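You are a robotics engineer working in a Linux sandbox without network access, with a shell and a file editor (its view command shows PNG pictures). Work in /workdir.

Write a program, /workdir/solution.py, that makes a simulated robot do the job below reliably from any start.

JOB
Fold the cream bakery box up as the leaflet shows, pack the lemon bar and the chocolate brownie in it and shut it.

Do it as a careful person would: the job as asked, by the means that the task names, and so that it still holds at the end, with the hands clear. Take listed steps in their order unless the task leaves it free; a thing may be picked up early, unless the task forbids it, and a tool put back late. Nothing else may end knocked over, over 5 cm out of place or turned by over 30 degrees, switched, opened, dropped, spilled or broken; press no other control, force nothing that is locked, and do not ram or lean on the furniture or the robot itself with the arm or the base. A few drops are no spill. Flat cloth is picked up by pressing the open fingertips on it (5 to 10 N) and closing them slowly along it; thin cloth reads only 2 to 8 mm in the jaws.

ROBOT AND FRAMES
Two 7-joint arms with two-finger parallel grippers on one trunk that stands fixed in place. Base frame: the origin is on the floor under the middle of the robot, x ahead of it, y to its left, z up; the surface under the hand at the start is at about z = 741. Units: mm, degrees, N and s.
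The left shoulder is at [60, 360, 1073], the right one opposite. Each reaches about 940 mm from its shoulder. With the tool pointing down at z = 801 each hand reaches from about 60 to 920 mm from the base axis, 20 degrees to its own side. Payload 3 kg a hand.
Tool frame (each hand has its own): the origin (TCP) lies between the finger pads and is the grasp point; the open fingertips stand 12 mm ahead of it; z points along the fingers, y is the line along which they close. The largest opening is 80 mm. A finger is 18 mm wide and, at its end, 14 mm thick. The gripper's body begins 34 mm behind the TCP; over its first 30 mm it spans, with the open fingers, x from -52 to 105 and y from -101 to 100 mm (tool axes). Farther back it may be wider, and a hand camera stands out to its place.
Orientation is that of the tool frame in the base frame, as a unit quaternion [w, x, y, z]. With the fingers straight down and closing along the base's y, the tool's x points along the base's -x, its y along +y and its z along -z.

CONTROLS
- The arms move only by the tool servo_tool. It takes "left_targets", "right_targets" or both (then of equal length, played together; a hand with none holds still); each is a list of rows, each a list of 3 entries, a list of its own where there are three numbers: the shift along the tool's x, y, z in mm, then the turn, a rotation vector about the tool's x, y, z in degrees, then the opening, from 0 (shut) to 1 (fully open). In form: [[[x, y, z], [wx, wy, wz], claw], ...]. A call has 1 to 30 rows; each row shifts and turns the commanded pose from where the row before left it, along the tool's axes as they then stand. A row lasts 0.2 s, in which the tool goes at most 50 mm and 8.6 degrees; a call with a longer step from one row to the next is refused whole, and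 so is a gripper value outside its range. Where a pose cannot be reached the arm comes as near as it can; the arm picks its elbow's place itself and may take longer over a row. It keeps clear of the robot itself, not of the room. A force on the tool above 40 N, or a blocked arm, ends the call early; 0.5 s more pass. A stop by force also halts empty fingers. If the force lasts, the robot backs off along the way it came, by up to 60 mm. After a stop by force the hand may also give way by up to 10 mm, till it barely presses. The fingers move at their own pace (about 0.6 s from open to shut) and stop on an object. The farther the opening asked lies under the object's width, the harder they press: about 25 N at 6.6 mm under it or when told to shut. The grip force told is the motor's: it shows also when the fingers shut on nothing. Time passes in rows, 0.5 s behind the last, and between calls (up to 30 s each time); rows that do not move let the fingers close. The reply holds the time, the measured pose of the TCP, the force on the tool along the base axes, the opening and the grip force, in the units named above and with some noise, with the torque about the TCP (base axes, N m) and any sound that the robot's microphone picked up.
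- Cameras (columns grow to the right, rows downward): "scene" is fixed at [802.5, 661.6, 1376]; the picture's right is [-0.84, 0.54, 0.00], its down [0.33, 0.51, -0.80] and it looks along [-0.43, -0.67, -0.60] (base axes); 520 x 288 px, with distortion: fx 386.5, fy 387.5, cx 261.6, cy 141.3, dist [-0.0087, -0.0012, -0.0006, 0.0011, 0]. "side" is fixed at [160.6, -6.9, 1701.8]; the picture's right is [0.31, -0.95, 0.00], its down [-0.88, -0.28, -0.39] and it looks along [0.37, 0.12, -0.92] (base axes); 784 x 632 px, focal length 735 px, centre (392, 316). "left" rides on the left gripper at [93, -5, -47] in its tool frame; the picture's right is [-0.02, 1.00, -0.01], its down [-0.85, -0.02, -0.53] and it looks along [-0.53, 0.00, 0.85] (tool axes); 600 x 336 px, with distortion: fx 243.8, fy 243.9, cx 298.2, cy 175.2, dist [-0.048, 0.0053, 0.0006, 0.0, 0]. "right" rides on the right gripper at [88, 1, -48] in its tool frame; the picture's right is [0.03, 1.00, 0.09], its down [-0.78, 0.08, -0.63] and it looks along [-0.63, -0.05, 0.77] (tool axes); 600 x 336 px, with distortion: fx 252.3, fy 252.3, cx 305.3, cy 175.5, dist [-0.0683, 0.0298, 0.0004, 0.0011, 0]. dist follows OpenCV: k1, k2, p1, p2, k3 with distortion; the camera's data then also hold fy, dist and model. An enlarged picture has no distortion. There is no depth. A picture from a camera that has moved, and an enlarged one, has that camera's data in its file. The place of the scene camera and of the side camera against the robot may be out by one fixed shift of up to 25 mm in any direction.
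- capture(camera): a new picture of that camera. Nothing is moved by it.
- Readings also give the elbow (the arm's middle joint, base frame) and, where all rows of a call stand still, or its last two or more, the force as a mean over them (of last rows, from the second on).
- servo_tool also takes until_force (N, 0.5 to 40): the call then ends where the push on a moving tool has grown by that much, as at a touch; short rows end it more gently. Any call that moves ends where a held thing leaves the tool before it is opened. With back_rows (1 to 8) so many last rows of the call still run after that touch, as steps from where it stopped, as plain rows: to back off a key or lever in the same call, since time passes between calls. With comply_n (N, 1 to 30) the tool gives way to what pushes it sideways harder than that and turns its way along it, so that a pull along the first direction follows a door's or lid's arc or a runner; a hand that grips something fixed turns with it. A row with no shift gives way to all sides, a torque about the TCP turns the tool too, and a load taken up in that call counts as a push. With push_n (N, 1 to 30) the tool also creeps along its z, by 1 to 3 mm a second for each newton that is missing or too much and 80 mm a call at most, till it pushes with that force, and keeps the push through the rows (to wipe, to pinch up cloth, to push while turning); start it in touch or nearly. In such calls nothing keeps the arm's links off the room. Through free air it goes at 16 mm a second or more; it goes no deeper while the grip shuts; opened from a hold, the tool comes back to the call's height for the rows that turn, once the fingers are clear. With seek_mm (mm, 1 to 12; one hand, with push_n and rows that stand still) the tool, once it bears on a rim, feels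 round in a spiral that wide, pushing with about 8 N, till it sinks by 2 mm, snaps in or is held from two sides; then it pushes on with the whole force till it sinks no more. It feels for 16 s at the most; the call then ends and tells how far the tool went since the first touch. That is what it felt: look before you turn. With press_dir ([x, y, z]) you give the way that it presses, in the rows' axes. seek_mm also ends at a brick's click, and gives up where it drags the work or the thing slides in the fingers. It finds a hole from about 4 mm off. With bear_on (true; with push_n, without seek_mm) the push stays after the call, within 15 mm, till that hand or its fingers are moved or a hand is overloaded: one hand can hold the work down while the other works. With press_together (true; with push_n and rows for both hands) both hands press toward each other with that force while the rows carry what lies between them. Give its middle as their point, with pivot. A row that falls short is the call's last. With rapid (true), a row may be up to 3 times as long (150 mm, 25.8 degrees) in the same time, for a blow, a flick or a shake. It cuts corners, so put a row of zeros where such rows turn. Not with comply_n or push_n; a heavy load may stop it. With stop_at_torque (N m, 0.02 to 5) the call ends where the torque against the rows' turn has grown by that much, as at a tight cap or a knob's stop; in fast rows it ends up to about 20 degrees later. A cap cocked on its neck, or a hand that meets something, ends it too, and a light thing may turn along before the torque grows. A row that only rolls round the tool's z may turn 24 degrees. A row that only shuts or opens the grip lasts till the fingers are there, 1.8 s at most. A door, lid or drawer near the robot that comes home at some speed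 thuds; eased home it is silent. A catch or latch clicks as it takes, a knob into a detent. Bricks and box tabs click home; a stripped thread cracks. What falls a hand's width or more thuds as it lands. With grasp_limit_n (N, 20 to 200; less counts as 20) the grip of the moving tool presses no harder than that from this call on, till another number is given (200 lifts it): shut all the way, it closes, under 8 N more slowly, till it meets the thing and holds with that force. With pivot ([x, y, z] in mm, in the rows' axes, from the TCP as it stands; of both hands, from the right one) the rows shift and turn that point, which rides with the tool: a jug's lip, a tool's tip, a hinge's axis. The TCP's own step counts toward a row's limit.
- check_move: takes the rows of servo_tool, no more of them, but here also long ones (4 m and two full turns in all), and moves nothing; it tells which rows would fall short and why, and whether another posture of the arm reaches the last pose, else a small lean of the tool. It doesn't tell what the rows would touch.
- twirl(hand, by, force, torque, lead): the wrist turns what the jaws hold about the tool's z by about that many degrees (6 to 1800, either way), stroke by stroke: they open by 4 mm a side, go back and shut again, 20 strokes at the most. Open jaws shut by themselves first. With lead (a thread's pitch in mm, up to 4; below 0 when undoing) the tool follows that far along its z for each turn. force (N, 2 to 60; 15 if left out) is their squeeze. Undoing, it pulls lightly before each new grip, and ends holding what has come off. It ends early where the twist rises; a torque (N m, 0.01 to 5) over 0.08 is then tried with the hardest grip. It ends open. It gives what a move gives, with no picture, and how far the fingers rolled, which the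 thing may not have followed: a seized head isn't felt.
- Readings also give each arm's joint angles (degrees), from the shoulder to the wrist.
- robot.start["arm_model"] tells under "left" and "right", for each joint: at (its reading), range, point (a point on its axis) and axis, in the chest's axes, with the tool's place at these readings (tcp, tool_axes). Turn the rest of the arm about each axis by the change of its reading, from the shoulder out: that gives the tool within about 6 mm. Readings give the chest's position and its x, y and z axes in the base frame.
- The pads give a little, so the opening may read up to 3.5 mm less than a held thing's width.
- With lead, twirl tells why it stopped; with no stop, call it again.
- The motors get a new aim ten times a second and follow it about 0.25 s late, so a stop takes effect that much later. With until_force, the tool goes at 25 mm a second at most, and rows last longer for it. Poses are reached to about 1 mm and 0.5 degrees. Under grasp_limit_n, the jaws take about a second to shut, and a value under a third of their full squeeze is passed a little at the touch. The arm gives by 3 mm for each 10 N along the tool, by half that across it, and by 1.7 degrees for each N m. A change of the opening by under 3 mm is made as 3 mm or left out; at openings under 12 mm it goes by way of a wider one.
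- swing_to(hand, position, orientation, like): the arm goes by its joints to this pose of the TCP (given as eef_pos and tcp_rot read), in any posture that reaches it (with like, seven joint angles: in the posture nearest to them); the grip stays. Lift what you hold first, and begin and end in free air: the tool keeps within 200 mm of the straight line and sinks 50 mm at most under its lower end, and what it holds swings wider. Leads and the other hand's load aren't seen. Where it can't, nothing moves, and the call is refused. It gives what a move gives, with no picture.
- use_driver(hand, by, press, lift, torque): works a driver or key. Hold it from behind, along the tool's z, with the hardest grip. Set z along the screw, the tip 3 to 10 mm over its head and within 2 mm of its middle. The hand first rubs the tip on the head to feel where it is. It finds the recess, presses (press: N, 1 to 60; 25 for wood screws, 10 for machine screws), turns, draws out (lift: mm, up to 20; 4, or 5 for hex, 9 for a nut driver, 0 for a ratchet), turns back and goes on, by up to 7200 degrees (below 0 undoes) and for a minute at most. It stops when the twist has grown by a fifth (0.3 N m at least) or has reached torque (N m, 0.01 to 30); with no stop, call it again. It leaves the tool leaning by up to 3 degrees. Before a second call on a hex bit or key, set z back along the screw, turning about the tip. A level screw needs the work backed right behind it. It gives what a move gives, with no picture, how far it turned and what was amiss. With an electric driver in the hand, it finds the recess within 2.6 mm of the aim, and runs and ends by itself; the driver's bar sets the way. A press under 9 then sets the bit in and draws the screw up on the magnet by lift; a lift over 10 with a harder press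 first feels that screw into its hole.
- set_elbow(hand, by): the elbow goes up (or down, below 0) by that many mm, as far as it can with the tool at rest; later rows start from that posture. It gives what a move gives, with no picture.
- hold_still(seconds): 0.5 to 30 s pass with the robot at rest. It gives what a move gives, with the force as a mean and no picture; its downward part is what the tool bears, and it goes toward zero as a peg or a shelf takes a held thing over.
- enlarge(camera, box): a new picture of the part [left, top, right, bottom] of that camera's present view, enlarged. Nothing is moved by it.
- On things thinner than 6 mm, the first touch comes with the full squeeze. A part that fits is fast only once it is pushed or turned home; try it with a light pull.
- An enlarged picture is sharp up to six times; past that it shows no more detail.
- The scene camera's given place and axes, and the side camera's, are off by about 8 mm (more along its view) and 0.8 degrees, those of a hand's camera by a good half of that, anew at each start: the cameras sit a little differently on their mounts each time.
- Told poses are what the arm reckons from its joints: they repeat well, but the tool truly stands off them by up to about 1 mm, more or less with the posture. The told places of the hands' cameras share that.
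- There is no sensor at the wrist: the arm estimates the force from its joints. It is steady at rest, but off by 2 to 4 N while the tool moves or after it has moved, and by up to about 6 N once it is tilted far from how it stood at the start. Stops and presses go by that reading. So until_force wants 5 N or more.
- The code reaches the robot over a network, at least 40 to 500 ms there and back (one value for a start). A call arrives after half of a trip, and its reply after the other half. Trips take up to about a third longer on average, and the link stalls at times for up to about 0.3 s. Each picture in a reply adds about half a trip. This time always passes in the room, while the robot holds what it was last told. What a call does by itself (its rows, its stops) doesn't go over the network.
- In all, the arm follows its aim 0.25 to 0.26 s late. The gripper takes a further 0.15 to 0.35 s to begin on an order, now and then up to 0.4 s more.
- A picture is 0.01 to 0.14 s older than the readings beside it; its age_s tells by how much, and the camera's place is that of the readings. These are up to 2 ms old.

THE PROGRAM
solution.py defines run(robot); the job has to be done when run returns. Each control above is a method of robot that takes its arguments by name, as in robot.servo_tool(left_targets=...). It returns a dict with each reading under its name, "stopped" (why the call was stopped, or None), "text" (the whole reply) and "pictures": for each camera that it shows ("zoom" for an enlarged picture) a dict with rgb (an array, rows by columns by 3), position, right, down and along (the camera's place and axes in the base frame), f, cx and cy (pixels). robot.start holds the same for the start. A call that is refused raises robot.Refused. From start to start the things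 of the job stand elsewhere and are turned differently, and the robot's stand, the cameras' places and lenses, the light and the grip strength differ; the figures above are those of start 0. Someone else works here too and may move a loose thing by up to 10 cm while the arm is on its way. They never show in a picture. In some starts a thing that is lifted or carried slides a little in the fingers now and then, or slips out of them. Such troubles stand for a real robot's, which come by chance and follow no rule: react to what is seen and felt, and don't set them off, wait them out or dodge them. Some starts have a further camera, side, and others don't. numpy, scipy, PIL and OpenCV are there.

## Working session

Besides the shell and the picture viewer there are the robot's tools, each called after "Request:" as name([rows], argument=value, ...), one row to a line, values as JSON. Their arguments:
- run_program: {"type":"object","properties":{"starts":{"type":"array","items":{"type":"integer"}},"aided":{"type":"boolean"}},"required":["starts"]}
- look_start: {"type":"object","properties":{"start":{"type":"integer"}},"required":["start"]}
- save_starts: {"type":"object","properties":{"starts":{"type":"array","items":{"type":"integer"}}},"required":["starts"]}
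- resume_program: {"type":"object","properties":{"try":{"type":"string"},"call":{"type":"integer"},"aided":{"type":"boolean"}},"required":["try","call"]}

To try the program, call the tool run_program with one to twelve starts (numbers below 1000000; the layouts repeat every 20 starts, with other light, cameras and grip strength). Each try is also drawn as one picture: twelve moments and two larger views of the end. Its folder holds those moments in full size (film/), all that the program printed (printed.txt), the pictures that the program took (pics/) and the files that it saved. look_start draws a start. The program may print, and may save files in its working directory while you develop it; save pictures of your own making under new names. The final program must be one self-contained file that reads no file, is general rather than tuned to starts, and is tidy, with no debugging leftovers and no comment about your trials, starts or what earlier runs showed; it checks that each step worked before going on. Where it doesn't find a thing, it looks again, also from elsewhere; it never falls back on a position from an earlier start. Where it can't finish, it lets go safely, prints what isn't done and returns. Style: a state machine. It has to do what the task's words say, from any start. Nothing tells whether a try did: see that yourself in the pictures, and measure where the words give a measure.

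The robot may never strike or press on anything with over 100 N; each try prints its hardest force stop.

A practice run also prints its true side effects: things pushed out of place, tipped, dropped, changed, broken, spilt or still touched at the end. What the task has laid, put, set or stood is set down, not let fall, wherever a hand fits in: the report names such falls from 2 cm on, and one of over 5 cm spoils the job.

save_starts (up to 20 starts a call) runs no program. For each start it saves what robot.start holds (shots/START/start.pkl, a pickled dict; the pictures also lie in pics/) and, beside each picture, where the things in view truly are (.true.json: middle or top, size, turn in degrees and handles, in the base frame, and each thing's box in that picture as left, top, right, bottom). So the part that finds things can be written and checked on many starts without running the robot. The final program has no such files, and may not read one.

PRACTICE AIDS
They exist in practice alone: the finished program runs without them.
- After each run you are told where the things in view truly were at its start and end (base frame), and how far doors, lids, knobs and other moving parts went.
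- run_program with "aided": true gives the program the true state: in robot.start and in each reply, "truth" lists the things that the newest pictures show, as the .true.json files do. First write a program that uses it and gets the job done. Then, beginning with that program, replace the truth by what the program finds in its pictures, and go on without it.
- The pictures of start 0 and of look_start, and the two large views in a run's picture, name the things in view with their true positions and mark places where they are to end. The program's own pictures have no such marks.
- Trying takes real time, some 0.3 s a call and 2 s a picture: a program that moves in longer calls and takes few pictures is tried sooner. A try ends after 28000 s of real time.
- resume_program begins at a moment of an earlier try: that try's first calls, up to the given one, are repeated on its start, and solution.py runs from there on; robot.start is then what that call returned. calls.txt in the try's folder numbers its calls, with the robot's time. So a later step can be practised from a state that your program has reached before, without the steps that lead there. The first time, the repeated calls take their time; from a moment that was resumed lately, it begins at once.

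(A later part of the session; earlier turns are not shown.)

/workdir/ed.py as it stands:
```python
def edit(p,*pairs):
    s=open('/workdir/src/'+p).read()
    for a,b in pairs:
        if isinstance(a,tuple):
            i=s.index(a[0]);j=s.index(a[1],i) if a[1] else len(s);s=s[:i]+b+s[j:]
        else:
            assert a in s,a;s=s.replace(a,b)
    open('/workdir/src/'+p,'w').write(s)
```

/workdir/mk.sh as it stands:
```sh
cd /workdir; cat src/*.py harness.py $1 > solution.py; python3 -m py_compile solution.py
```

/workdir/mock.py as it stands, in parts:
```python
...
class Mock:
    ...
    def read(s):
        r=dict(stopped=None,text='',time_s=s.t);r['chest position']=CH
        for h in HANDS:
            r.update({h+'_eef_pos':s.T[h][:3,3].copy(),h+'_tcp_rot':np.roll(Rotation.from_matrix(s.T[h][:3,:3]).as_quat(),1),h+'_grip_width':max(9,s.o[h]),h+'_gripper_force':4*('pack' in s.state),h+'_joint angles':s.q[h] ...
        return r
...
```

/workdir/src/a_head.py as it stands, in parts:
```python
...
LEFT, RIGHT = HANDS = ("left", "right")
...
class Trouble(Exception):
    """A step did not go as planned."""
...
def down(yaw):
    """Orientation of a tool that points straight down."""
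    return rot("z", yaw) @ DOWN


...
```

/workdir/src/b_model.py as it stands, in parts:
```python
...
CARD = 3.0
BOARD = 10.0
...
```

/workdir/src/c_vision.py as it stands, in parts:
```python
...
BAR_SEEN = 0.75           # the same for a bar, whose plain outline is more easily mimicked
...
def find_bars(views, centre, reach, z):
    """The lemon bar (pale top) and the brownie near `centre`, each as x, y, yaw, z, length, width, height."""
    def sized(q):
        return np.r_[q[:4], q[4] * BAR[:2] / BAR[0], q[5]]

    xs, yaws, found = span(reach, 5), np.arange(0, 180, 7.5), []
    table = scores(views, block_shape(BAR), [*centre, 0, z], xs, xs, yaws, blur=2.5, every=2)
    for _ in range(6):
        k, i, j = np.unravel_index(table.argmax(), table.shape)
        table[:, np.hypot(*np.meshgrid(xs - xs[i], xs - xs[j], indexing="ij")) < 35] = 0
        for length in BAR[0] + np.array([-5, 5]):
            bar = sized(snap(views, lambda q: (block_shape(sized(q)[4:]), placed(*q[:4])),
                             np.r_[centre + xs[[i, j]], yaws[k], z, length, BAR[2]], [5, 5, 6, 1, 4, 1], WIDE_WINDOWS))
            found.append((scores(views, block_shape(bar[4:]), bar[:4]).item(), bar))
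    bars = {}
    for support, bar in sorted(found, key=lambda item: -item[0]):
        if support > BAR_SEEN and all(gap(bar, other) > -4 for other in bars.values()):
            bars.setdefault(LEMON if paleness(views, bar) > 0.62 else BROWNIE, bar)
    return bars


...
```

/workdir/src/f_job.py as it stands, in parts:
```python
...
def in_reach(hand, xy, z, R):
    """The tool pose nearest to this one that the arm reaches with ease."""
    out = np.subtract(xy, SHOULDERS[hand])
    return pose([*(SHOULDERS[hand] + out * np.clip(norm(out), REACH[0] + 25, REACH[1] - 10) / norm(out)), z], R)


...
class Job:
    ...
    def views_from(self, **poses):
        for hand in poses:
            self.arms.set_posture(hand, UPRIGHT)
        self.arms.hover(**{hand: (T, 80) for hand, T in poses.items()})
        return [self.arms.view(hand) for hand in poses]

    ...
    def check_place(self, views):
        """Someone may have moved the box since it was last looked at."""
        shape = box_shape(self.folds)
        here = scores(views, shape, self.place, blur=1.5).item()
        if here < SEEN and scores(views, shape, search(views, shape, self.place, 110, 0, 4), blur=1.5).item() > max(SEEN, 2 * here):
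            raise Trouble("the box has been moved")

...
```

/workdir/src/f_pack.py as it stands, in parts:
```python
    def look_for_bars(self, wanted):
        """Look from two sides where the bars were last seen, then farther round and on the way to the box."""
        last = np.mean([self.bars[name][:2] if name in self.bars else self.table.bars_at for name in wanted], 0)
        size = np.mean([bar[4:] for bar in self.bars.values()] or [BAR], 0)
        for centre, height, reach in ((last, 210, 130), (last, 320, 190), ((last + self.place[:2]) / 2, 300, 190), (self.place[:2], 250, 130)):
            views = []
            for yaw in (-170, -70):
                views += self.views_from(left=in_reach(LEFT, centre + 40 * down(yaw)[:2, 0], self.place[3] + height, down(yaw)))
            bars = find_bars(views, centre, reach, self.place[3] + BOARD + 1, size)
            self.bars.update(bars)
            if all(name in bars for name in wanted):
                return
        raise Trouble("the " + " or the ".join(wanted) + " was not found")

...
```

View /workdir/o.png

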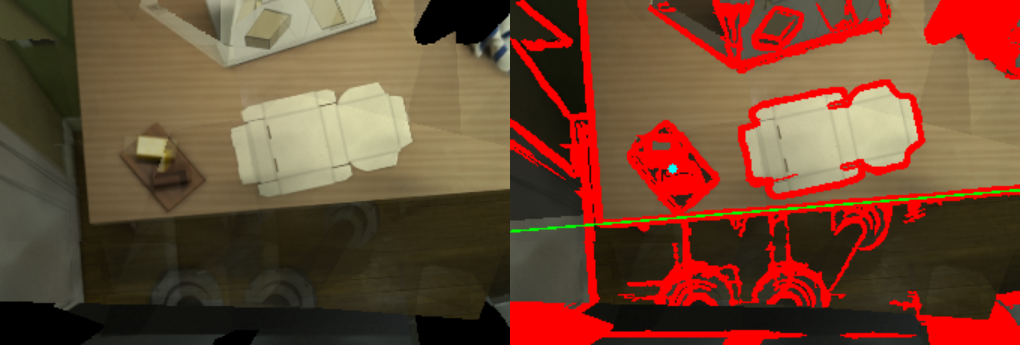

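```bash
cd /workdir && grep -E "(lem|cho)=" runs/063_start48/log.txt | cut -c1-60,150-330 | head -8; grep -E "lem=" runs/071_start55/log.txt | cut -c1-200 | head
```

```text
1 servo hover:2<views_from:3 L(449,170,1130) e(-0.9,-0.4,0.071,-143,17t0 lem=623,113,767,-167,0 cho=530,163,767,-124,0
46 servo slide:11<make_room:11 L(50,183,19) e(-1.3,-2.7,4.5)6,-93,5t0 lem=635,145,767,-156,0 cho=534,178,767,-113,0
47 servo slide:11<make_room:11 L(79,186,19) e(1.6,0.2,4.4) Ft0 lem=641,172,767,-148,0 cho=537,190,767,-104,0
48 servo slide:11<make_room:11 L(126,194,19) e(-0.3,-0.5,4.2x=707,-41,-29t0 lem=642,186,767,-143,0 cho=537,195,767,-99,0
49 servo slide:11<make_room:11 L(168,216,19) e(1.2,1.1,4.2) 18,9,-42t0 lem=642,211,767,-135,0 cho=537,205,767,-90,0
1 servo hover:2<views_from:3 L(450,170,1130) e(0.3,-0.3,0.2) F(3,1,-2) w80.0/80.0/0.0 R(450,-250,1130) e(-0.5,0.4,-0.2) F(-1,0,1) w80.0/80.0/0.0 box=450,-79,0t0 lem=476,185,755,-126,0 cho=375,212,755,
406 servo grip_softly:9<pack_bar:30 L(-170,210,27) e(0.0,-0.0,0.4) F(-0,1,4) w44.2/43.5/2.7 lem=485,179,755,-125,0
413 servo grip_softly:9<pack_bar:30 L(-170,210,27) e(0.2,0.2,0.2) F(1,1,2) w42.9/41.8/2.8 lem=485,179,755,-126,0
418 servo pack_bar:31 L(-170,210,75) e(-0.6,0.4,0.3) F(-1,1,-2) w42.9/41.8/2.6 lem=485,179,802,-126,1
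419 servo pack_bar:36 L(33,-12,75) e(-1.0,0.7,0.1) F(-0,2,-1) w42.9/41.8/2.5 lem=571,-109,802,-116,1
420 servo pack_bar:36 L(34,-13,22) e(-0.1,0.1,0.6) F(-1,2,3) w43.2/41.8/1.8 lem=572,-109,748,-116,0
421 servo grip:1<pack_bar:37 L(34,-13,21) e(0.0,0.1,0.3) F(-1,2,3) w49.0/48.8/0.1 s+=88 box=545,-94,-25t0 lem=573,-109,748,-116,0 cho=511,-83,748,-117,0
436 servo raise_lid:11 L(-102,73,54) e(0.7,0.2,8.3) F(-6,1,16) w79.4/80.0/0.1 R(77,-215,25) e(-0.3,0.2,0.6) F(2,-1,0) w24.6/24.0/0.1 ri=83 in=96 w+=64 box=544,-94,-26t0 lem=572,-110,748,-117,0 cho=511
437 servo grip:1<raise_lid:12 L(-101,72,54) e(1.9,-0.8,8.4) F(-4,0,16) w79.7/80.0/0.1 R(76,-214,24) e(-0.5,0.9,0.1) F(1,2,1) w2.9/0.0/21.2 fr=89 ri=84 in=95 w+=90 box=545,-95,-26t0 lem=573,-111,748,-1
438 servo raise_lid:13 L(-101,73,54) e(2.3,-0.2,8.3) F(-3,1,16) w80.0/80.0/0.0 R(78,-116,138) e(0.7,-1.2,0.9) F(3,-2,0) w2.9/0.0/21.4 s+=89 e+-=87 e--=87 fr=90 ba=61 li=4 box=545,-95,-26t1 lem=574,-11
```

```bash
cd /workdir && python3 - <<'E'
from ed import edit
edit('c_vision.py',('BAR_SEEN = 0.72           # the same for a bar, whose plain outline is more easily mimicked\n','BAR_SURE, BAR_LIKELY = 0.86, 0.66    # the same for a bar, whose plain outline is more easily mimicked\n'),
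('reach, levels):','reach, levels, least):'),('support > BAR_SEEN','support > least'))
edit('f_pack.py',(('        for centre, height, reach in','        raise Trouble("the " + '),'''        looks = (last, 210, 130), (last, 320, 190), ((last + self.place[:2]) / 2, 300, 190), (self.place[:2], 250, 130)
        for least, (centre, height, reach) in product((BAR_SURE, BAR_LIKELY), looks):
            views = []
            for yaw in (-170, -70):
                views += self.views_from(left=in_reach(LEFT, centre + 40 * down(yaw)[:2, 0], self.place[3] + height, down(yaw)))
            bars = find_bars(views, centre, reach, (self.place[3] + BOARD + 1, self.place[3] + CARD), least)
            if all(name in bars for name in wanted):
                return self.bars.update({name: bars[name] for name in wanted})
'''),('[self.place[3] + CARD + 1])','[self.place[3] + CARD + 1], BAR_SURE)'))
edit('f_job.py',('self.place, 110, 0, 4)','self.place, 110, 20, 6)'),('place, blur=2).item() for place in (self.place, best)','place, blur=3).item() for place in (self.place, best)'),('norm(best - self.place) > 7 and there','there'))
s=open('t13.py').read().replace('110,0,4','110,20,6').replace('blur=2','blur=3').replace('norm(best-place)>7 and ','');open('t13.py','w').write(s)
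s=open('t12.py').read().replace('p[3]+3))','p[3]+3),0.66)').replace('[p[3]+4])','[p[3]+4],0.66)');open('t12.py','w').write(s)
E
time python3 t13.py 071; python3 mock.py 2>&1 | cut -c1-330
```

```text
runs/071_start42 14 false 0 min here 0.75 max off 0 missed [] 42
runs/071_start44 18 false 0 min here 0.86 max off 0 missed [] 54
runs/071_start48 16 false 0 min here 0.85 max off 0 missed [] 48
runs/071_start55 16 false 0 min here 0.87 max off 0 missed [] 48
1 near side(523,-40,-21) flap(541,-22,-21) 
     far wing:a17@look:2
2 near side(479,-60,-27) near wing(569,-24,-27) pack the (545,-24,-39) 
     
3 near side(440,-160,-30) near wing(572,-52,-27) pack the (554,-154,-51) 
     
4 near side(609,-156,-27) near wing(711,-24,-30) pack the (639,-60,-54) 
     flap:a15@fold:11
7 near side(419,-73,-13) near wing(581,59,-42) pack the (527,53,-60) 
     
5 near side(441,-196,-34) near wing(543,-136,-36) flap(567,-124,-27) pack the (441,-220,-21) 
     flap:a12@fold:11
8 near side(587,-161,-30) near wing(629,-89,-45) 
     flap:a15@fold:11
11 near side(455,-281,-39) near wing(533,-155,-33) flap(545,-149,-24) pack the (449,-245,-30) 
     near back ear:a11@look:2; far wing:a14@look:2; flap:a-2@fold:11; raise the lid:a13@raise_lid:13
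12 near side(541,-128,-21) far front(511,-134,-27) near wing(595,-122,-33) 
     
13 near side(444,-114,-30) near wing(534,-18,-21) pack the (486,-96,-36) 
     
14 near side(514,-237,-36) near wing(646,-147,-51) pack the (526,-177,-45) 
     flap:a17@fold:11; raise the lid:a17@raise_lid:13
15 near side(444,-110,-24) near wing(534,-14,-21) pack the (528,-50,-39) 
     
18 near side(599,-189,-33) near wing(653,-159,-45) pack the (599,-111,-42) 
     
19 near side(458,-143,-27) near wing(596,-137,-33) 
     
real	1m10.641s
user	2m12.198s
sys	0m0.376s
```

```bash
cd /workdir && ./mk.sh
```

```text
(no output)
```

Request:
run_program(starts=[60,61,62,63,64,65,66,67], aided=true)

```text
start 60: the program ran to its end; ended at 1166 s after 538 calls; force stops 1, the hardest at 40 N; side effects: lemon bar broken; picture: runs/072_start60/film.png
truly, at the start (base frame, mm): cream bakery box middle [488.0, -64.0, 743.0], turned -169.0 degrees; lemon bar middle [514.0, 332.0, 763.0], turned 159.0 degrees; cream bakery box inside top [489.0, -66.0, 744.0], turned -169.0 degrees; chocolate brownie middle [499.0, 231.0, 763.0], turned 179.0 degrees; serving board middle [514.0, 272.0, 746.0], turned -8.0 degrees; cream bakery box back wall middle [507.0, -160.0, 743.0], turned to -0.0 degrees (shut 90.0, open 0.0); cream bakery box left side middle [590.0, -44.0, 743.0], turned to 0.0 degrees (shut 90.0, open 0.0); cream bakery box left back ear middle [608.0, -140.0, 743.0], turned to 0.0 degrees (shut 90.0, open 0.0); cream bakery box inner wall middle [460.0, 81.0, 743.0], turned to 0.0 degrees (shut 90.0, open 0.0); cream bakery box front wall middle [470.0, 33.0, 743.0], turned to -0.0 degrees (shut 90.0, open 0.0); cream bakery box right side middle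 [387.0, -83.0, 743.0], turned to 0.0 degrees (shut 90.0, open 0.0); cream bakery box right back ear middle [406.0, -179.0, 743.0], turned to 0.0 degrees (shut 90.0, open 0.0); cream bakery box lid middle [524.0, -252.0, 743.0], turned to 0.0 degrees (shut 90.0, open 0.0); cream bakery box left front ear middle [570.0, 54.0, 743.0], turned to -0.0 degrees (shut 90.0, open 0.0); cream bakery box left lid wing middle [616.0, -237.0, 743.0], turned to 0.0 degrees (shut 90.0, open 0.0); cream bakery box wall top middle [465.0, 57.0, 743.0], turned to -0.0 degrees (shut 90.0, open 0.0)
truly, at the end (base frame, mm): cream bakery box middle [567.0, -80.0, 743.0], turned 147.0 degrees; lemon bar middle [538.0, -63.0, 757.0], turned 56.0 degrees; cream bakery box inside top [566.0, -81.0, 744.0], turned 147.0 degrees; chocolate brownie middle [594.0, -102.0, 757.0], turned -123.0 degrees; serving board middle [514.0, 272.0, 746.0], turned -8.0 degrees; cream bakery box left back ear middle [575.0, -173.0, 765.0], turned to 90.0 degrees (shut 90.0, open 0.0)
truly, parts that move: cream bakery box back wall turns from 90 (shut) to 0 (open) degrees: -0 at the start, -0.1 to 90.6 on the way, 90.6 at the end; cream bakery box left side turns from 90 (shut) to 0 (open) degrees: 0 at the start, 0 to 146.4 on the way, 89.1 at the end; cream bakery box left back ear turns from 90 (shut) to 0 (open) degrees: 0 at the start, -27.9 to 162.3 on the way, 90 at the end; cream bakery box inner wall turns from 90 (shut) to 0 (open) degrees: 0 at the start, 0 to 108.9 on the way, 94.1 at the end; cream bakery box front wall turns from 90 (shut) to 0 (open) degrees: -0 at the start, -0.1 to 90.7 on the way, 89.3 at the end; cream bakery box right side turns from 90 (shut) to 0 (open) degrees: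 0 at the start, 0 to 146.4 on the way, 89.1 at the end; cream bakery box right back ear turns from 90 (shut) to 0 (open) degrees: 0 at the start, -27.9 to 161.9 on the way, 90 at the end; cream bakery box lid turns from 90 (shut) to 0 (open) degrees: 0 at the start, -0.9 to 90.2 on the way, 90.2 at the end
Could not pack the first bar: the lemon bar is not in the fingers.
Could not lower the lid: a hand met something.

start 61: the program ran to its end; ended at 863 s after 429 calls; force stops 0; side effects: none; picture: runs/072_start61/film.png
truly, at the start (base frame, mm): cream bakery box middle [601.0, -16.0, 749.0], turned 162.0 degrees; lemon bar middle [518.0, 229.0, 771.0], turned -4.0 degrees; cream bakery box inside top [600.0, -18.0, 750.0], turned 162.0 degrees; chocolate brownie middle [414.0, 250.0, 771.0], turned -78.0 degrees; serving board middle [471.0, 261.0, 752.0], turned -97.0 degrees; cream bakery box lid middle [542.0, -198.0, 749.0], turned to 0.0 degrees (shut 90.0, open 0.0); cream bakery box back wall middle [571.0, -110.0, 749.0], turned to -0.0 degrees (shut 90.0, open 0.0); cream bakery box right lid wing middle [452.0, -172.0, 749.0], turned to 0.0 degrees (shut 90.0, open 0.0); cream bakery box right back ear middle [473.0, -77.0, 749.0], turned to 0.0 degrees (shut 90.0, open 0.0); cream bakery box left lid wing middle [630.0, -229.0, 749.0], turned to 0.0 degrees (shut 90.0, open 0.0); cream bakery box lid flap middle [515.0, -282.0, 749.0], turned to 0.0 degrees (shut 90.0, open 0.0); cream bakery box left back ear middle [669.0, -141.0, 749.0], turned to 0.0 degrees (shut 90.0, open 0.0); cream bakery box right side middle [503.0, 16.0, 749.0], turned to 0.0 degrees (shut 90.0, open 0.0); cream bakery box left side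 middle [699.0, -48.0, 749.0], turned to 0.0 degrees (shut 90.0, open 0.0); cream bakery box right front ear middle [534.0, 111.0, 749.0], turned to -0.0 degrees (shut 90.0, open 0.0); cream bakery box front wall middle [631.0, 77.0, 749.0], turned to -0.0 degrees (shut 90.0, open 0.0)
truly, at the end (base frame, mm): cream bakery box middle [567.0, -75.0, 749.0], turned 153.0 degrees; lemon bar middle [536.0, -64.0, 764.0], turned 63.0 degrees; cream bakery box inside top [566.0, -77.0, 750.0], turned 153.0 degrees; chocolate brownie middle [595.0, -93.0, 764.0], turned -117.0 degrees; serving board middle [471.0, 261.0, 752.0], turned -97.0 degrees; cream bakery box back wall middle [532.0, -143.0, 771.0], turned to 90.6 degrees (shut 90.0, open 0.0); cream bakery box left back ear middle [585.0, -166.0, 771.0], turned to 90.0 degrees (shut 90.0, open 0.0)
truly, parts that move: cream bakery box lid turns from 90 (shut) to 0 (open) degrees: 0 at the start, -0.8 to 90.2 on the way, 90.2 at the end; cream bakery box back wall turns from 90 (shut) to 0 (open) degrees: -0 at the start, -0.1 to 90.6 on the way, 90.6 at the end; cream bakery box right lid wing turns from 90 (shut) to 0 (open) degrees: 0 at the start, 0 to 100.2 on the way, 87.3 at the end; cream bakery box right back ear turns from 90 (shut) to 0 (open) degrees: 0 at the start, -27.9 to 162.9 on the way, 90 at the end; cream bakery box left lid wing turns from 90 (shut) to 0 (open) degrees: 0 at the start, 0 to 105.4 on the way, 87.3 at the end; cream bakery box lid flap turns from 90 (shut) to 0 (open) degrees: 0 at the start, 0 to 161.3 on the way, 96.3 at the end; cream bakery box left back ear turns from 90 (shut) to 0 (open) degrees: 0 at the start, -27.9 to 162.2 on the way, 90 at the end; cream bakery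 box right side turns from 90 (shut) to 0 (open) degrees: 0 at the start, 0 to 146.3 on the way, 89.1 at the end

start 62: the program ran to its end; ended at 892 s after 452 calls; force stops 0; side effects: none; picture: runs/072_start62/film.png
truly, at the start (base frame, mm): cream bakery box middle [545.0, 0.0, 743.0], turned -157.0 degrees; lemon bar middle [559.0, 285.0, 764.0], turned 97.0 degrees; cream bakery box inside top [545.0, -1.0, 744.0], turned -157.0 degrees; chocolate brownie middle [647.0, 271.0, 764.0], turned 80.0 degrees; cream bakery box right side middle [450.0, -40.0, 743.0], turned to 0.0 degrees (shut 90.0, open 0.0); cream bakery box right back ear middle [488.0, -130.0, 743.0], turned to 0.0 degrees (shut 90.0, open 0.0); cream bakery box back wall middle [583.0, -90.0, 743.0], turned to -0.0 degrees (shut 90.0, open 0.0); cream bakery box right front ear middle [411.0, 53.0, 743.0], turned to -0.0 degrees (shut 90.0, open 0.0); cream bakery box front wall middle [507.0, 91.0, 743.0], turned to -0.0 degrees (shut 90.0, open 0.0); cream bakery box wall top middle [497.0, 114.0, 743.0], turned to -0.0 degrees (shut 90.0, open 0.0); serving board middle [595.0, 283.0, 746.0], turned -96.0 degrees; cream bakery box inner wall middle [487.0, 136.0, 743.0], turned to 0.0 degrees (shut 90.0, open 0.0); cream bakery box right lid wing middle [534.0, -215.0, 743.0], turned to 0.0 degrees (shut 90.0, open 0.0); cream bakery box left side middle [640.0, 40.0, 743.0], turned to 0.0 degrees (shut 90.0, open 0.0); cream bakery box lid middle [619.0, -176.0, 743.0], turned to 0.0 degrees (shut 90.0, open 0.0); cream bakery box left back ear middle [677.0, -50.0, 743.0], turned to 0.0 degrees (shut 90.0, open 0.0)
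truly, at the end (base frame, mm): cream bakery box middle [556.0, -19.0, 743.0], turned 139.0 degrees; lemon bar middle [529.0, 1.0, 757.0], turned 48.0 degrees; cream bakery box inside top [555.0, -20.0, 744.0], turned 139.0 degrees; serving board middle [595.0, 283.0, 746.0], turned -96.0 degrees
truly, parts that move: cream bakery box right side turns from 90 (shut) to 0 (open) degrees: 0 at the start, 0 to 146.4 on the way, 89.1 at the end; cream bakery box right back ear turns from 90 (shut) to 0 (open) degrees: 0 at the start, -27.9 to 163 on the way, 90 at the end; cream bakery box back wall turns from 90 (shut) to 0 (open) degrees: -0 at the start, -0.1 to 90.6 on the way, 90.6 at the end; cream bakery box right front ear turns from 90 (shut) to 0 (open) degrees: -0 at the start, -27.9 to 163.5 on the way, 89.5 at the end; cream bakery box front wall turns from 90 (shut) to 0 (open) degrees: -0 at the start, -0.1 to 90.8 on the way, 89.3 at the end; cream bakery box wall top turns from 90 (shut) to 0 (open) degrees: -0 at the start, -0.2 to 98.1 on the way, 84.8 at the end; cream bakery box inner wall turns from 90 (shut) to 0 (open) degrees: 0 at the start, 0 to 107.8 on the way, 94.2 at the end; cream bakery box right lid wing turns from 90 (shut) to 0 (open) degrees: 0 at the start, 0 to 99.1 on the way, 87.3 at the end

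start 63: the program ran to its end; ended at 1048 s after 441 calls; force stops 0; side effects: none; picture: runs/072_start63/film.png
truly, at the start (base frame, mm): cream bakery box middle [494.0, -135.0, 738.0], turned -163.0 degrees; lemon bar middle [453.0, 141.0, 759.0], turned 85.0 degrees; cream bakery box inside top [495.0, -137.0, 740.0], turned -163.0 degrees; chocolate brownie middle [527.0, 157.0, 759.0], turned 102.0 degrees; cream bakery box left lid wing middle [641.0, -293.0, 738.0], turned to 0.0 degrees (shut 90.0, open 0.0); cream bakery box left back ear middle [621.0, -198.0, 738.0], turned to 0.0 degrees (shut 90.0, open 0.0); serving board middle [493.0, 158.0, 742.0], turned -83.0 degrees; bakery box leaflet middle [806.0, -132.0, 870.0], turned -93.0 degrees; cream bakery box lid middle [551.0, -318.0, 738.0], turned to 0.0 degrees (shut 90.0, open 0.0); cream bakery box back wall middle [523.0, -229.0, 738.0], turned to -0.0 degrees (shut 90.0, open 0.0); cream bakery box lid flap middle [577.0, -402.0, 738.0], turned to 0.0 degrees (shut 90.0, open 0.0); cream bakery box left side middle [593.0, -105.0, 738.0], turned to 0.0 degrees (shut 90.0, open 0.0); cream bakery box left front ear middle [563.0, -9.0, 738.0], turned to -0.0 degrees (shut 90.0, open 0.0); cream bakery box right lid wing middle [463.0, -348.0, 738.0], turned to 0.0 degrees (shut 90.0, open 0.0); cream bakery box inner wall middle [450.0, 6.0, 738.0], turned to 0.0 degrees (shut 90.0, open 0.0); cream bakery box right back ear middle [425.0, -259.0, 738.0], turned to 0.0 degrees (shut 90.0, open 0.0)
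truly, at the end (base frame, mm): cream bakery box middle [550.0, -159.0, 738.0], turned 131.0 degrees; lemon bar middle [525.0, -137.0, 752.0], turned 40.0 degrees; cream bakery box inside top [549.0, -160.0, 740.0], turned 131.0 degrees; chocolate brownie middle [570.0, -188.0, 752.0], turned 41.0 degrees; cream bakery box left back ear middle [532.0, -250.0, 760.0], turned to 90.0 degrees (shut 90.0, open 0.0); cream bakery box back wall middle [492.0, -209.0, 760.0], turned to 90.6 degrees (shut 90.0, open 0.0); cream bakery box left lid wing middle [599.0, -219.0, 764.0], turned to 87.3 degrees (shut 90.0, open 0.0); cream bakery box right back ear middle [457.0, -163.0, 760.0], turned to 90.0 degrees (shut 90.0, open 0.0); cream bakery box lid middle [547.0, -162.0, 780.0], turned to 90.5 degrees (shut 90.0, open 0.0); cream bakery box left side middle [603.0, -221.0, 760.0], turned to 89.1 degrees (shut 90.0, open 0.0)
truly, parts that move: cream bakery box left lid wing turns from 90 (shut) to 0 (open) degrees: 0 at the start, 0 to 104.8 on the way, 87.3 at the end; cream bakery box left back ear turns from 90 (shut) to 0 (open) degrees: 0 at the start, -30.3 to 163 on the way, 90 at the end; cream bakery box lid turns from 90 (shut) to 0 (open) degrees: 0 at the start, 0 to 90.5 on the way, 90.5 at the end; cream bakery box back wall turns from 90 (shut) to 0 (open) degrees: -0 at the start, -0.5 to 90.6 on the way, 90.6 at the end; cream bakery box lid flap turns from 90 (shut) to 0 (open) degrees: 0 at the start, 0 to 161.3 on the way, 96.4 at the end; cream bakery box left side turns from 90 (shut) to 0 (open) degrees: 0 at the start, 0 to 147.1 on the way, 89.1 at the end; cream bakery box left front ear turns from 90 (shut) to 0 (open) degrees: -0 at the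 start, -30.3 to 163.4 on the way, 89.5 at the end; cream bakery box right lid wing turns from 90 (shut) to 0 (open) degrees: 0 at the start, 0 to 99 on the way, 87.3 at the end

start 64: the program ran to its end; ended at 1008 s after 445 calls; force stops 0; side effects: none; picture: runs/072_start64/film.png
truly, at the start (base frame, mm): cream bakery box middle [657.0, -197.0, 734.0], turned -168.0 degrees; lemon bar middle [627.0, 179.0, 756.0], turned -96.0 degrees; cream bakery box inside top [658.0, -199.0, 735.0], turned -168.0 degrees; chocolate brownie middle [561.0, 142.0, 756.0], turned 98.0 degrees; serving board middle [591.0, 163.0, 737.0], turned -49.0 degrees; cream bakery box right side middle [556.0, -219.0, 734.0], turned to 0.0 degrees (shut 90.0, open 0.0); cream bakery box right back ear middle [577.0, -314.0, 734.0], turned to 0.0 degrees (shut 90.0, open 0.0); cream bakery box right front ear middle [535.0, -121.0, 734.0], turned to -0.0 degrees (shut 90.0, open 0.0); cream bakery box back wall middle [678.0, -293.0, 734.0], turned to -0.0 degrees (shut 90.0, open 0.0); cream bakery box right lid wing middle [607.0, -406.0, 734.0], turned to 0.0 degrees (shut 90.0, open 0.0); cream bakery box front wall middle [636.0, -101.0, 734.0], turned to -0.0 degrees (shut 90.0, open 0.0); cream bakery box inner wall middle [626.0, -53.0, 734.0], turned to 0.0 degrees (shut 90.0, open 0.0); cream bakery box wall top middle [631.0, -77.0, 734.0], turned to -0.0 degrees (shut 90.0, open 0.0); cream bakery box lid middle [698.0, -384.0, 734.0], turned to 0.0 degrees (shut 90.0, open 0.0); cream bakery box left side middle [758.0, -175.0, 734.0], turned to 0.0 degrees (shut 90.0, open 0.0); cream bakery box left front ear middle [736.0, -77.0, 734.0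], turned to -0.0 degrees (shut 90.0, open 0.0)
truly, at the end (base frame, mm): cream bakery box middle [660.0, -35.0, 734.0], turned 121.0 degrees; lemon bar middle [639.0, -8.0, 749.0], turned -149.0 degrees; cream bakery box inside top [658.0, -36.0, 735.0], turned 121.0 degrees; chocolate brownie middle [674.0, -64.0, 749.0], turned 32.0 degrees
truly, parts that move: cream bakery box right side turns from 90 (shut) to 0 (open) degrees: 0 at the start, 0 to 146 on the way, 89.1 at the end; cream bakery box right back ear turns from 90 (shut) to 0 (open) degrees: 0 at the start, -27.9 to 165.5 on the way, 90 at the end; cream bakery box right front ear turns from 90 (shut) to 0 (open) degrees: -0 at the start, -27.9 to 163.5 on the way, 89.5 at the end; cream bakery box back wall turns from 90 (shut) to 0 (open) degrees: -0 at the start, -0.1 to 90.6 on the way, 90.6 at the end; cream bakery box right lid wing turns from 90 (shut) to 0 (open) degrees: 0 at the start, 0 to 97.2 on the way, 87.3 at the end; cream bakery box front wall turns from 90 (shut) to 0 (open) degrees: -0 at the start, -0.1 to 90.9 on the way, 89.3 at the end; cream bakery box inner wall turns from 90 (shut) to 0 (open) degrees: 0 at the start, 0 to 101.8 on the way, 95.2 at the end; cream bakery box wall top turns from 90 (shut) to 0 (open) degrees: -0 at the start, -0.1 to 97.7 on the way, 83.8 at the end

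start 65: the program ran to its end; ended at 720 s after 309 calls; force stops 2, the hardest at 45 N; side effects: none; picture: runs/072_start65/film.png
truly, at the start (base frame, mm): cream bakery box middle [442.0, -194.0, 747.0], turned 146.0 degrees; lemon bar middle [543.0, 98.0, 770.0], turned 2.0 degrees; cream bakery box inside top [441.0, -196.0, 749.0], turned 146.0 degrees; chocolate brownie middle [447.0, 92.0, 770.0], turned 99.0 degrees; serving board middle [501.0, 83.0, 751.0], turned -85.0 degrees; cream bakery box left back ear middle [473.0, -333.0, 747.0], turned to 0.0 degrees (shut 90.0, open 0.0); cream bakery box back wall middle [387.0, -276.0, 747.0], turned to -0.0 degrees (shut 90.0, open 0.0); cream bakery box left side middle [527.0, -252.0, 747.0], turned to 0.0 degrees (shut 90.0, open 0.0); cream bakery box left lid wing middle [411.0, -408.0, 747.0], turned to 0.0 degrees (shut 90.0, open 0.0); cream bakery box lid middle [335.0, -353.0, 747.0], turned to 0.0 degrees (shut 90.0, open 0.0); cream bakery box right back ear middle [302.0, -218.0, 747.0], turned to 0.0 degrees (shut 90.0, open 0.0); cream bakery box right lid wing middle [256.0, -304.0, 747.0], turned to 0.0 degrees (shut 90.0, open 0.0); cream bakery box right side middle [356.0, -137.0, 747.0], turned to 0.0 degrees (shut 90.0, open 0.0); cream bakery box inner wall middle [524.0, -72.0, 747.0], turned to 0.0 degrees (shut 90.0, open 0.0); cream bakery box left front ear middle [583.0, -168.0, 747.0], turned to -0.0 degrees (shut 90.0, open 0.0); cream bakery box lid flap middle [286.0, -427.0, 747.0], turned to 0.0 degrees (shut 90.0, open 0.0)
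truly, at the end (base frame, mm): cream bakery box middle [323.0, -380.0, 747.0], turned 157.0 degrees; lemon bar middle [543.0, 98.0, 770.0], turned 2.0 degrees; cream bakery box inside top [323.0, -382.0, 749.0], turned 157.0 degrees; chocolate brownie middle [447.0, 92.0, 770.0], turned 99.0 degrees; cream bakery box inner wall middle [359.0, -297.0, 808.0], turned to 8.7 degrees (shut 90.0, open 0.0); cream bakery box left back ear middle [386.0, -485.0, 775.0], turned to 93.8 degrees (shut 90.0, open 0.0); cream bakery box left front ear middle [449.0, -338.0, 773.0], turned to 55.8 degrees (shut 90.0, open 0.0); cream bakery box left side middle [418.0, -421.0, 751.0], turned to 8.7 degrees (shut 90.0, open 0.0); cream bakery box wall top middle [363.0, -288.0, 786.0], turned to 50.7 degrees (shut 90.0, open 0.0); cream bakery box front wall middle [358.0, -298.0, 765.0], turned to 54.9 degrees (shut 90.0, open 0.0); cream bakery box right front ear middle [302.0, -289.0, 770.0], turned to 85.7 degrees (shut 90.0, open 0.0); cream bakery box right back ear middle [241.0, -426.0, 770.0], turned to 87.5 degrees (shut 90.0, open 0.0); cream bakery box back wall middle [285.0, -471.0, 747.0], turned to -0.0 degrees (shut 90.0, open 0.0); cream bakery box right side middle [247.0, -348.0, 769.0], turned to 87.1 degrees (shut 90.0, open 0.0); cream bakery box left lid wing middle [333.0, -595.0, 747.0], turned to 0.1 degrees (shut 90.0, open 0.0); cream bakery box lid middle [248.0, -556.0, 747.0], turned to 0.0 degrees (shut 90.0, open 0.0)
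truly, parts that move: cream bakery box left back ear turns from 90 (shut) to 0 (open) degrees: 0 at the start, -30.9 to 170.6 on the way, 93.8 at the end; cream bakery box back wall turns from 90 (shut) to 0 (open) degrees: -0 at the start, -0 to 0.3 on the way, -0 at the end; cream bakery box left side turns from 90 (shut) to 0 (open) degrees: 0 at the start, 0 to 147.2 on the way, 8.7 at the end; cream bakery box left lid wing turns from 90 (shut) to 0 (open) degrees: 0 at the start, 0 to 0.5 on the way, 0.1 at the end; cream bakery box lid turns from 90 (shut) to 0 (open) degrees: 0 at the start, -0.1 to 0 on the way, 0 at the end; cream bakery box right back ear turns from 90 (shut) to 0 (open) degrees: 0 at the start, -29.8 to 162.7 on the way, 87.5 at the end; cream bakery box right lid wing turns from 90 (shut) to 0 (open) degrees: 0 at the start, 0 to 0 on the way, 0 at the end; cream bakery box right side turns from 90 (shut) to 0 (open) degrees: 0 at the start, 0 to 147 on the way, 87.1 at the end
Could not fold the far back ear: a hand met something.
Could not fold the far back ear: the ear does not stay in.
Could not lock the front wall: a hand met something.
Could not lock the front wall: the box has been moved.
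Could not lock the front wall: the box has been moved.
Could not lock the front wall: a hand fell short of its aim.
Could not lock the front wall: a hand fell short of its aim.
Not done: lock the front wall, fold the near wing, fold the far wing, fold the flap, pack the first bar, pack the second bar, raise the lid, lower the lid, shut the lid.

start 66: the program ran to its end; ended at 1187 s after 510 calls; force stops 0; side effects: none; picture: runs/072_start66/film.png
truly, at the start (base frame, mm): cream bakery box middle [566.0, -186.0, 744.0], turned 170.0 degrees; lemon bar middle [479.0, 112.0, 764.0], turned 97.0 degrees; cream bakery box inside top [565.0, -188.0, 745.0], turned 170.0 degrees; chocolate brownie middle [563.0, 147.0, 764.0], turned -168.0 degrees; cream bakery box right back ear middle [447.0, -264.0, 744.0], turned to 0.0 degrees (shut 90.0, open 0.0); cream bakery box back wall middle [548.0, -283.0, 744.0], turned to -0.0 degrees (shut 90.0, open 0.0); cream bakery box right side middle [464.0, -168.0, 744.0], turned to 0.0 degrees (shut 90.0, open 0.0); cream bakery box right lid wing middle [440.0, -361.0, 744.0], turned to 0.0 degrees (shut 90.0, open 0.0); cream bakery box lid middle [532.0, -374.0, 744.0], turned to 0.0 degrees (shut 90.0, open 0.0); cream bakery box left back ear middle [650.0, -300.0, 744.0], turned to 0.0 degrees (shut 90.0, open 0.0); cream bakery box right front ear middle [482.0, -69.0, 744.0], turned to -0.0 degrees (shut 90.0, open 0.0); cream bakery box left side middle [667.0, -204.0, 744.0], turned to 0.0 degrees (shut 90.0, open 0.0); serving board middle [530.0, 121.0, 747.0], turned 114.0 degrees; cream bakery box front wall middle [583.0, -89.0, 744.0], turned to -0.0 degrees (shut 90.0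, open 0.0); cream bakery box wall top middle [587.0, -65.0, 744.0], turned to -0.0 degrees (shut 90.0, open 0.0); cream bakery box left lid wing middle [624.0, -393.0, 744.0], turned to 0.0 degrees (shut 90.0, open 0.0)
truly, at the end (base frame, mm): cream bakery box middle [570.0, -98.0, 744.0], turned 152.0 degrees; lemon bar middle [598.0, -116.0, 758.0], turned 63.0 degrees; cream bakery box inside top [569.0, -99.0, 745.0], turned 152.0 degrees; chocolate brownie middle [539.0, -85.0, 758.0], turned -118.0 degrees; cream bakery box back wall middle [535.0, -165.0, 765.0], turned to 90.6 degrees (shut 90.0, open 0.0); cream bakery box left back ear middle [587.0, -189.0, 766.0], turned to 90.0 degrees (shut 90.0, open 0.0); cream bakery box right back ear middle [485.0, -136.0, 766.0], turned to 90.0 degrees (shut 90.0, open 0.0)
truly, parts that move: cream bakery box right back ear turns from 90 (shut) to 0 (open) degrees: 0 at the start, -27.9 to 162.4 on the way, 90 at the end; cream bakery box back wall turns from 90 (shut) to 0 (open) degrees: -0 at the start, -0.1 to 90.6 on the way, 90.6 at the end; cream bakery box right side turns from 90 (shut) to 0 (open) degrees: 0 at the start, 0 to 146.4 on the way, 89.1 at the end; cream bakery box right lid wing turns from 90 (shut) to 0 (open) degrees: 0 at the start, 0 to 98.6 on the way, 87.3 at the end; cream bakery box lid turns from 90 (shut) to 0 (open) degrees: 0 at the start, 0 to 90.5 on the way, 90.5 at the end; cream bakery box left back ear turns from 90 (shut) to 0 (open) degrees: 0 at the start, -27.9 to 162.7 on the way, 90 at the end; cream bakery box right front ear turns from 90 (shut) to 0 (open) degrees: -0 at the start, -27.9 to 162.5 on the way, 89.5 at the end; cream bakery box left side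 turns from 90 (shut) to 0 (open) degrees: 0 at the start, 0 to 146.4 on the way, 89.1 at the end
Could not lock the front wall: the tabs are not in their slots.

start 67: the program ran to its end; ended at 1091 s after 546 calls; force stops 0; side effects: none; picture: runs/072_start67/film.png
truly, at the start (base frame, mm): cream bakery box middle [419.0, -73.0, 740.0], turned 167.0 degrees; lemon bar middle [472.0, 321.0, 762.0], turned -50.0 degrees; cream bakery box inside top [418.0, -75.0, 742.0], turned 167.0 degrees; chocolate brownie middle [438.0, 236.0, 762.0], turned -20.0 degrees; cream bakery box left side middle [519.0, -97.0, 740.0], turned to 0.0 degrees (shut 90.0, open 0.0); cream bakery box left back ear middle [496.0, -192.0, 740.0], turned to 0.0 degrees (shut 90.0, open 0.0); cream bakery box left front ear middle [542.0, 1.0, 740.0], turned to -0.0 degrees (shut 90.0, open 0.0); cream bakery box back wall middle [396.0, -169.0, 740.0], turned to -0.0 degrees (shut 90.0, open 0.0); cream bakery box front wall middle [441.0, 23.0, 740.0], turned to -0.0 degrees (shut 90.0, open 0.0); cream bakery box left lid wing middle [465.0, -283.0, 740.0], turned to 0.0 degrees (shut 90.0, open 0.0); cream bakery box wall top middle [447.0, 47.0, 740.0], turned to -0.0 degrees (shut 90.0, open 0.0); cream bakery box lid middle [375.0, -259.0, 740.0], turned to -0.0 degrees (shut 90.0, open 0.0); cream bakery box inner wall middle [453.0, 71.0, 740.0], turned to 0.0 degrees (shut 90.0, open 0.0); bakery box leaflet middle [804.0, -114.0, 871.0], turned -107.0 degrees; cream bakery box right side middle [318.0, -49.0, 740.0], turned to 0.0 degrees (shut 90.0, open 0.0); cream bakery box right back ear middle [296.0, -144.0, 740.0], turned to 0.0 degrees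 (shut 90.0, open 0.0)
truly, at the end (base frame, mm): cream bakery box middle [524.0, 8.0, 740.0], turned 122.0 degrees; lemon bar middle [504.0, 35.0, 754.0], turned -149.0 degrees; cream bakery box inside top [523.0, 7.0, 742.0], turned 122.0 degrees; serving board middle [457.0, 283.0, 744.0], turned 148.0 degrees
truly, parts that move: cream bakery box left side turns from 90 (shut) to 0 (open) degrees: 0 at the start, 0 to 146.5 on the way, 89.1 at the end; cream bakery box left back ear turns from 90 (shut) to 0 (open) degrees: 0 at the start, -27.9 to 163 on the way, 91 at the end; cream bakery box left front ear turns from 90 (shut) to 0 (open) degrees: -0 at the start, -27.9 to 163.5 on the way, 89.5 at the end; cream bakery box back wall turns from 90 (shut) to 0 (open) degrees: -0 at the start, -0.9 to 90.6 on the way, 90.6 at the end; cream bakery box front wall turns from 90 (shut) to 0 (open) degrees: -0 at the start, -0.1 to 90.4 on the way, 89.3 at the end; cream bakery box left lid wing turns from 90 (shut) to 0 (open) degrees: 0 at the start, 0 to 103.8 on the way, 87.3 at the end; cream bakery box wall top turns from 90 (shut) to 0 (open) degrees: -0 at the start, -0.2 to 97.9 on the way, 84.7 at the end; cream bakery box lid turns from 90 (shut) to 0 (open) degrees: -0 at the start, -0.3 to 90.3 on the way, 90.3 at the end
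Could not fold the far back ear: the ear does not stay in.
Could not fold the far back ear: the ear does not stay in.
Could not lock the front wall: the tabs are not in their slots.
```

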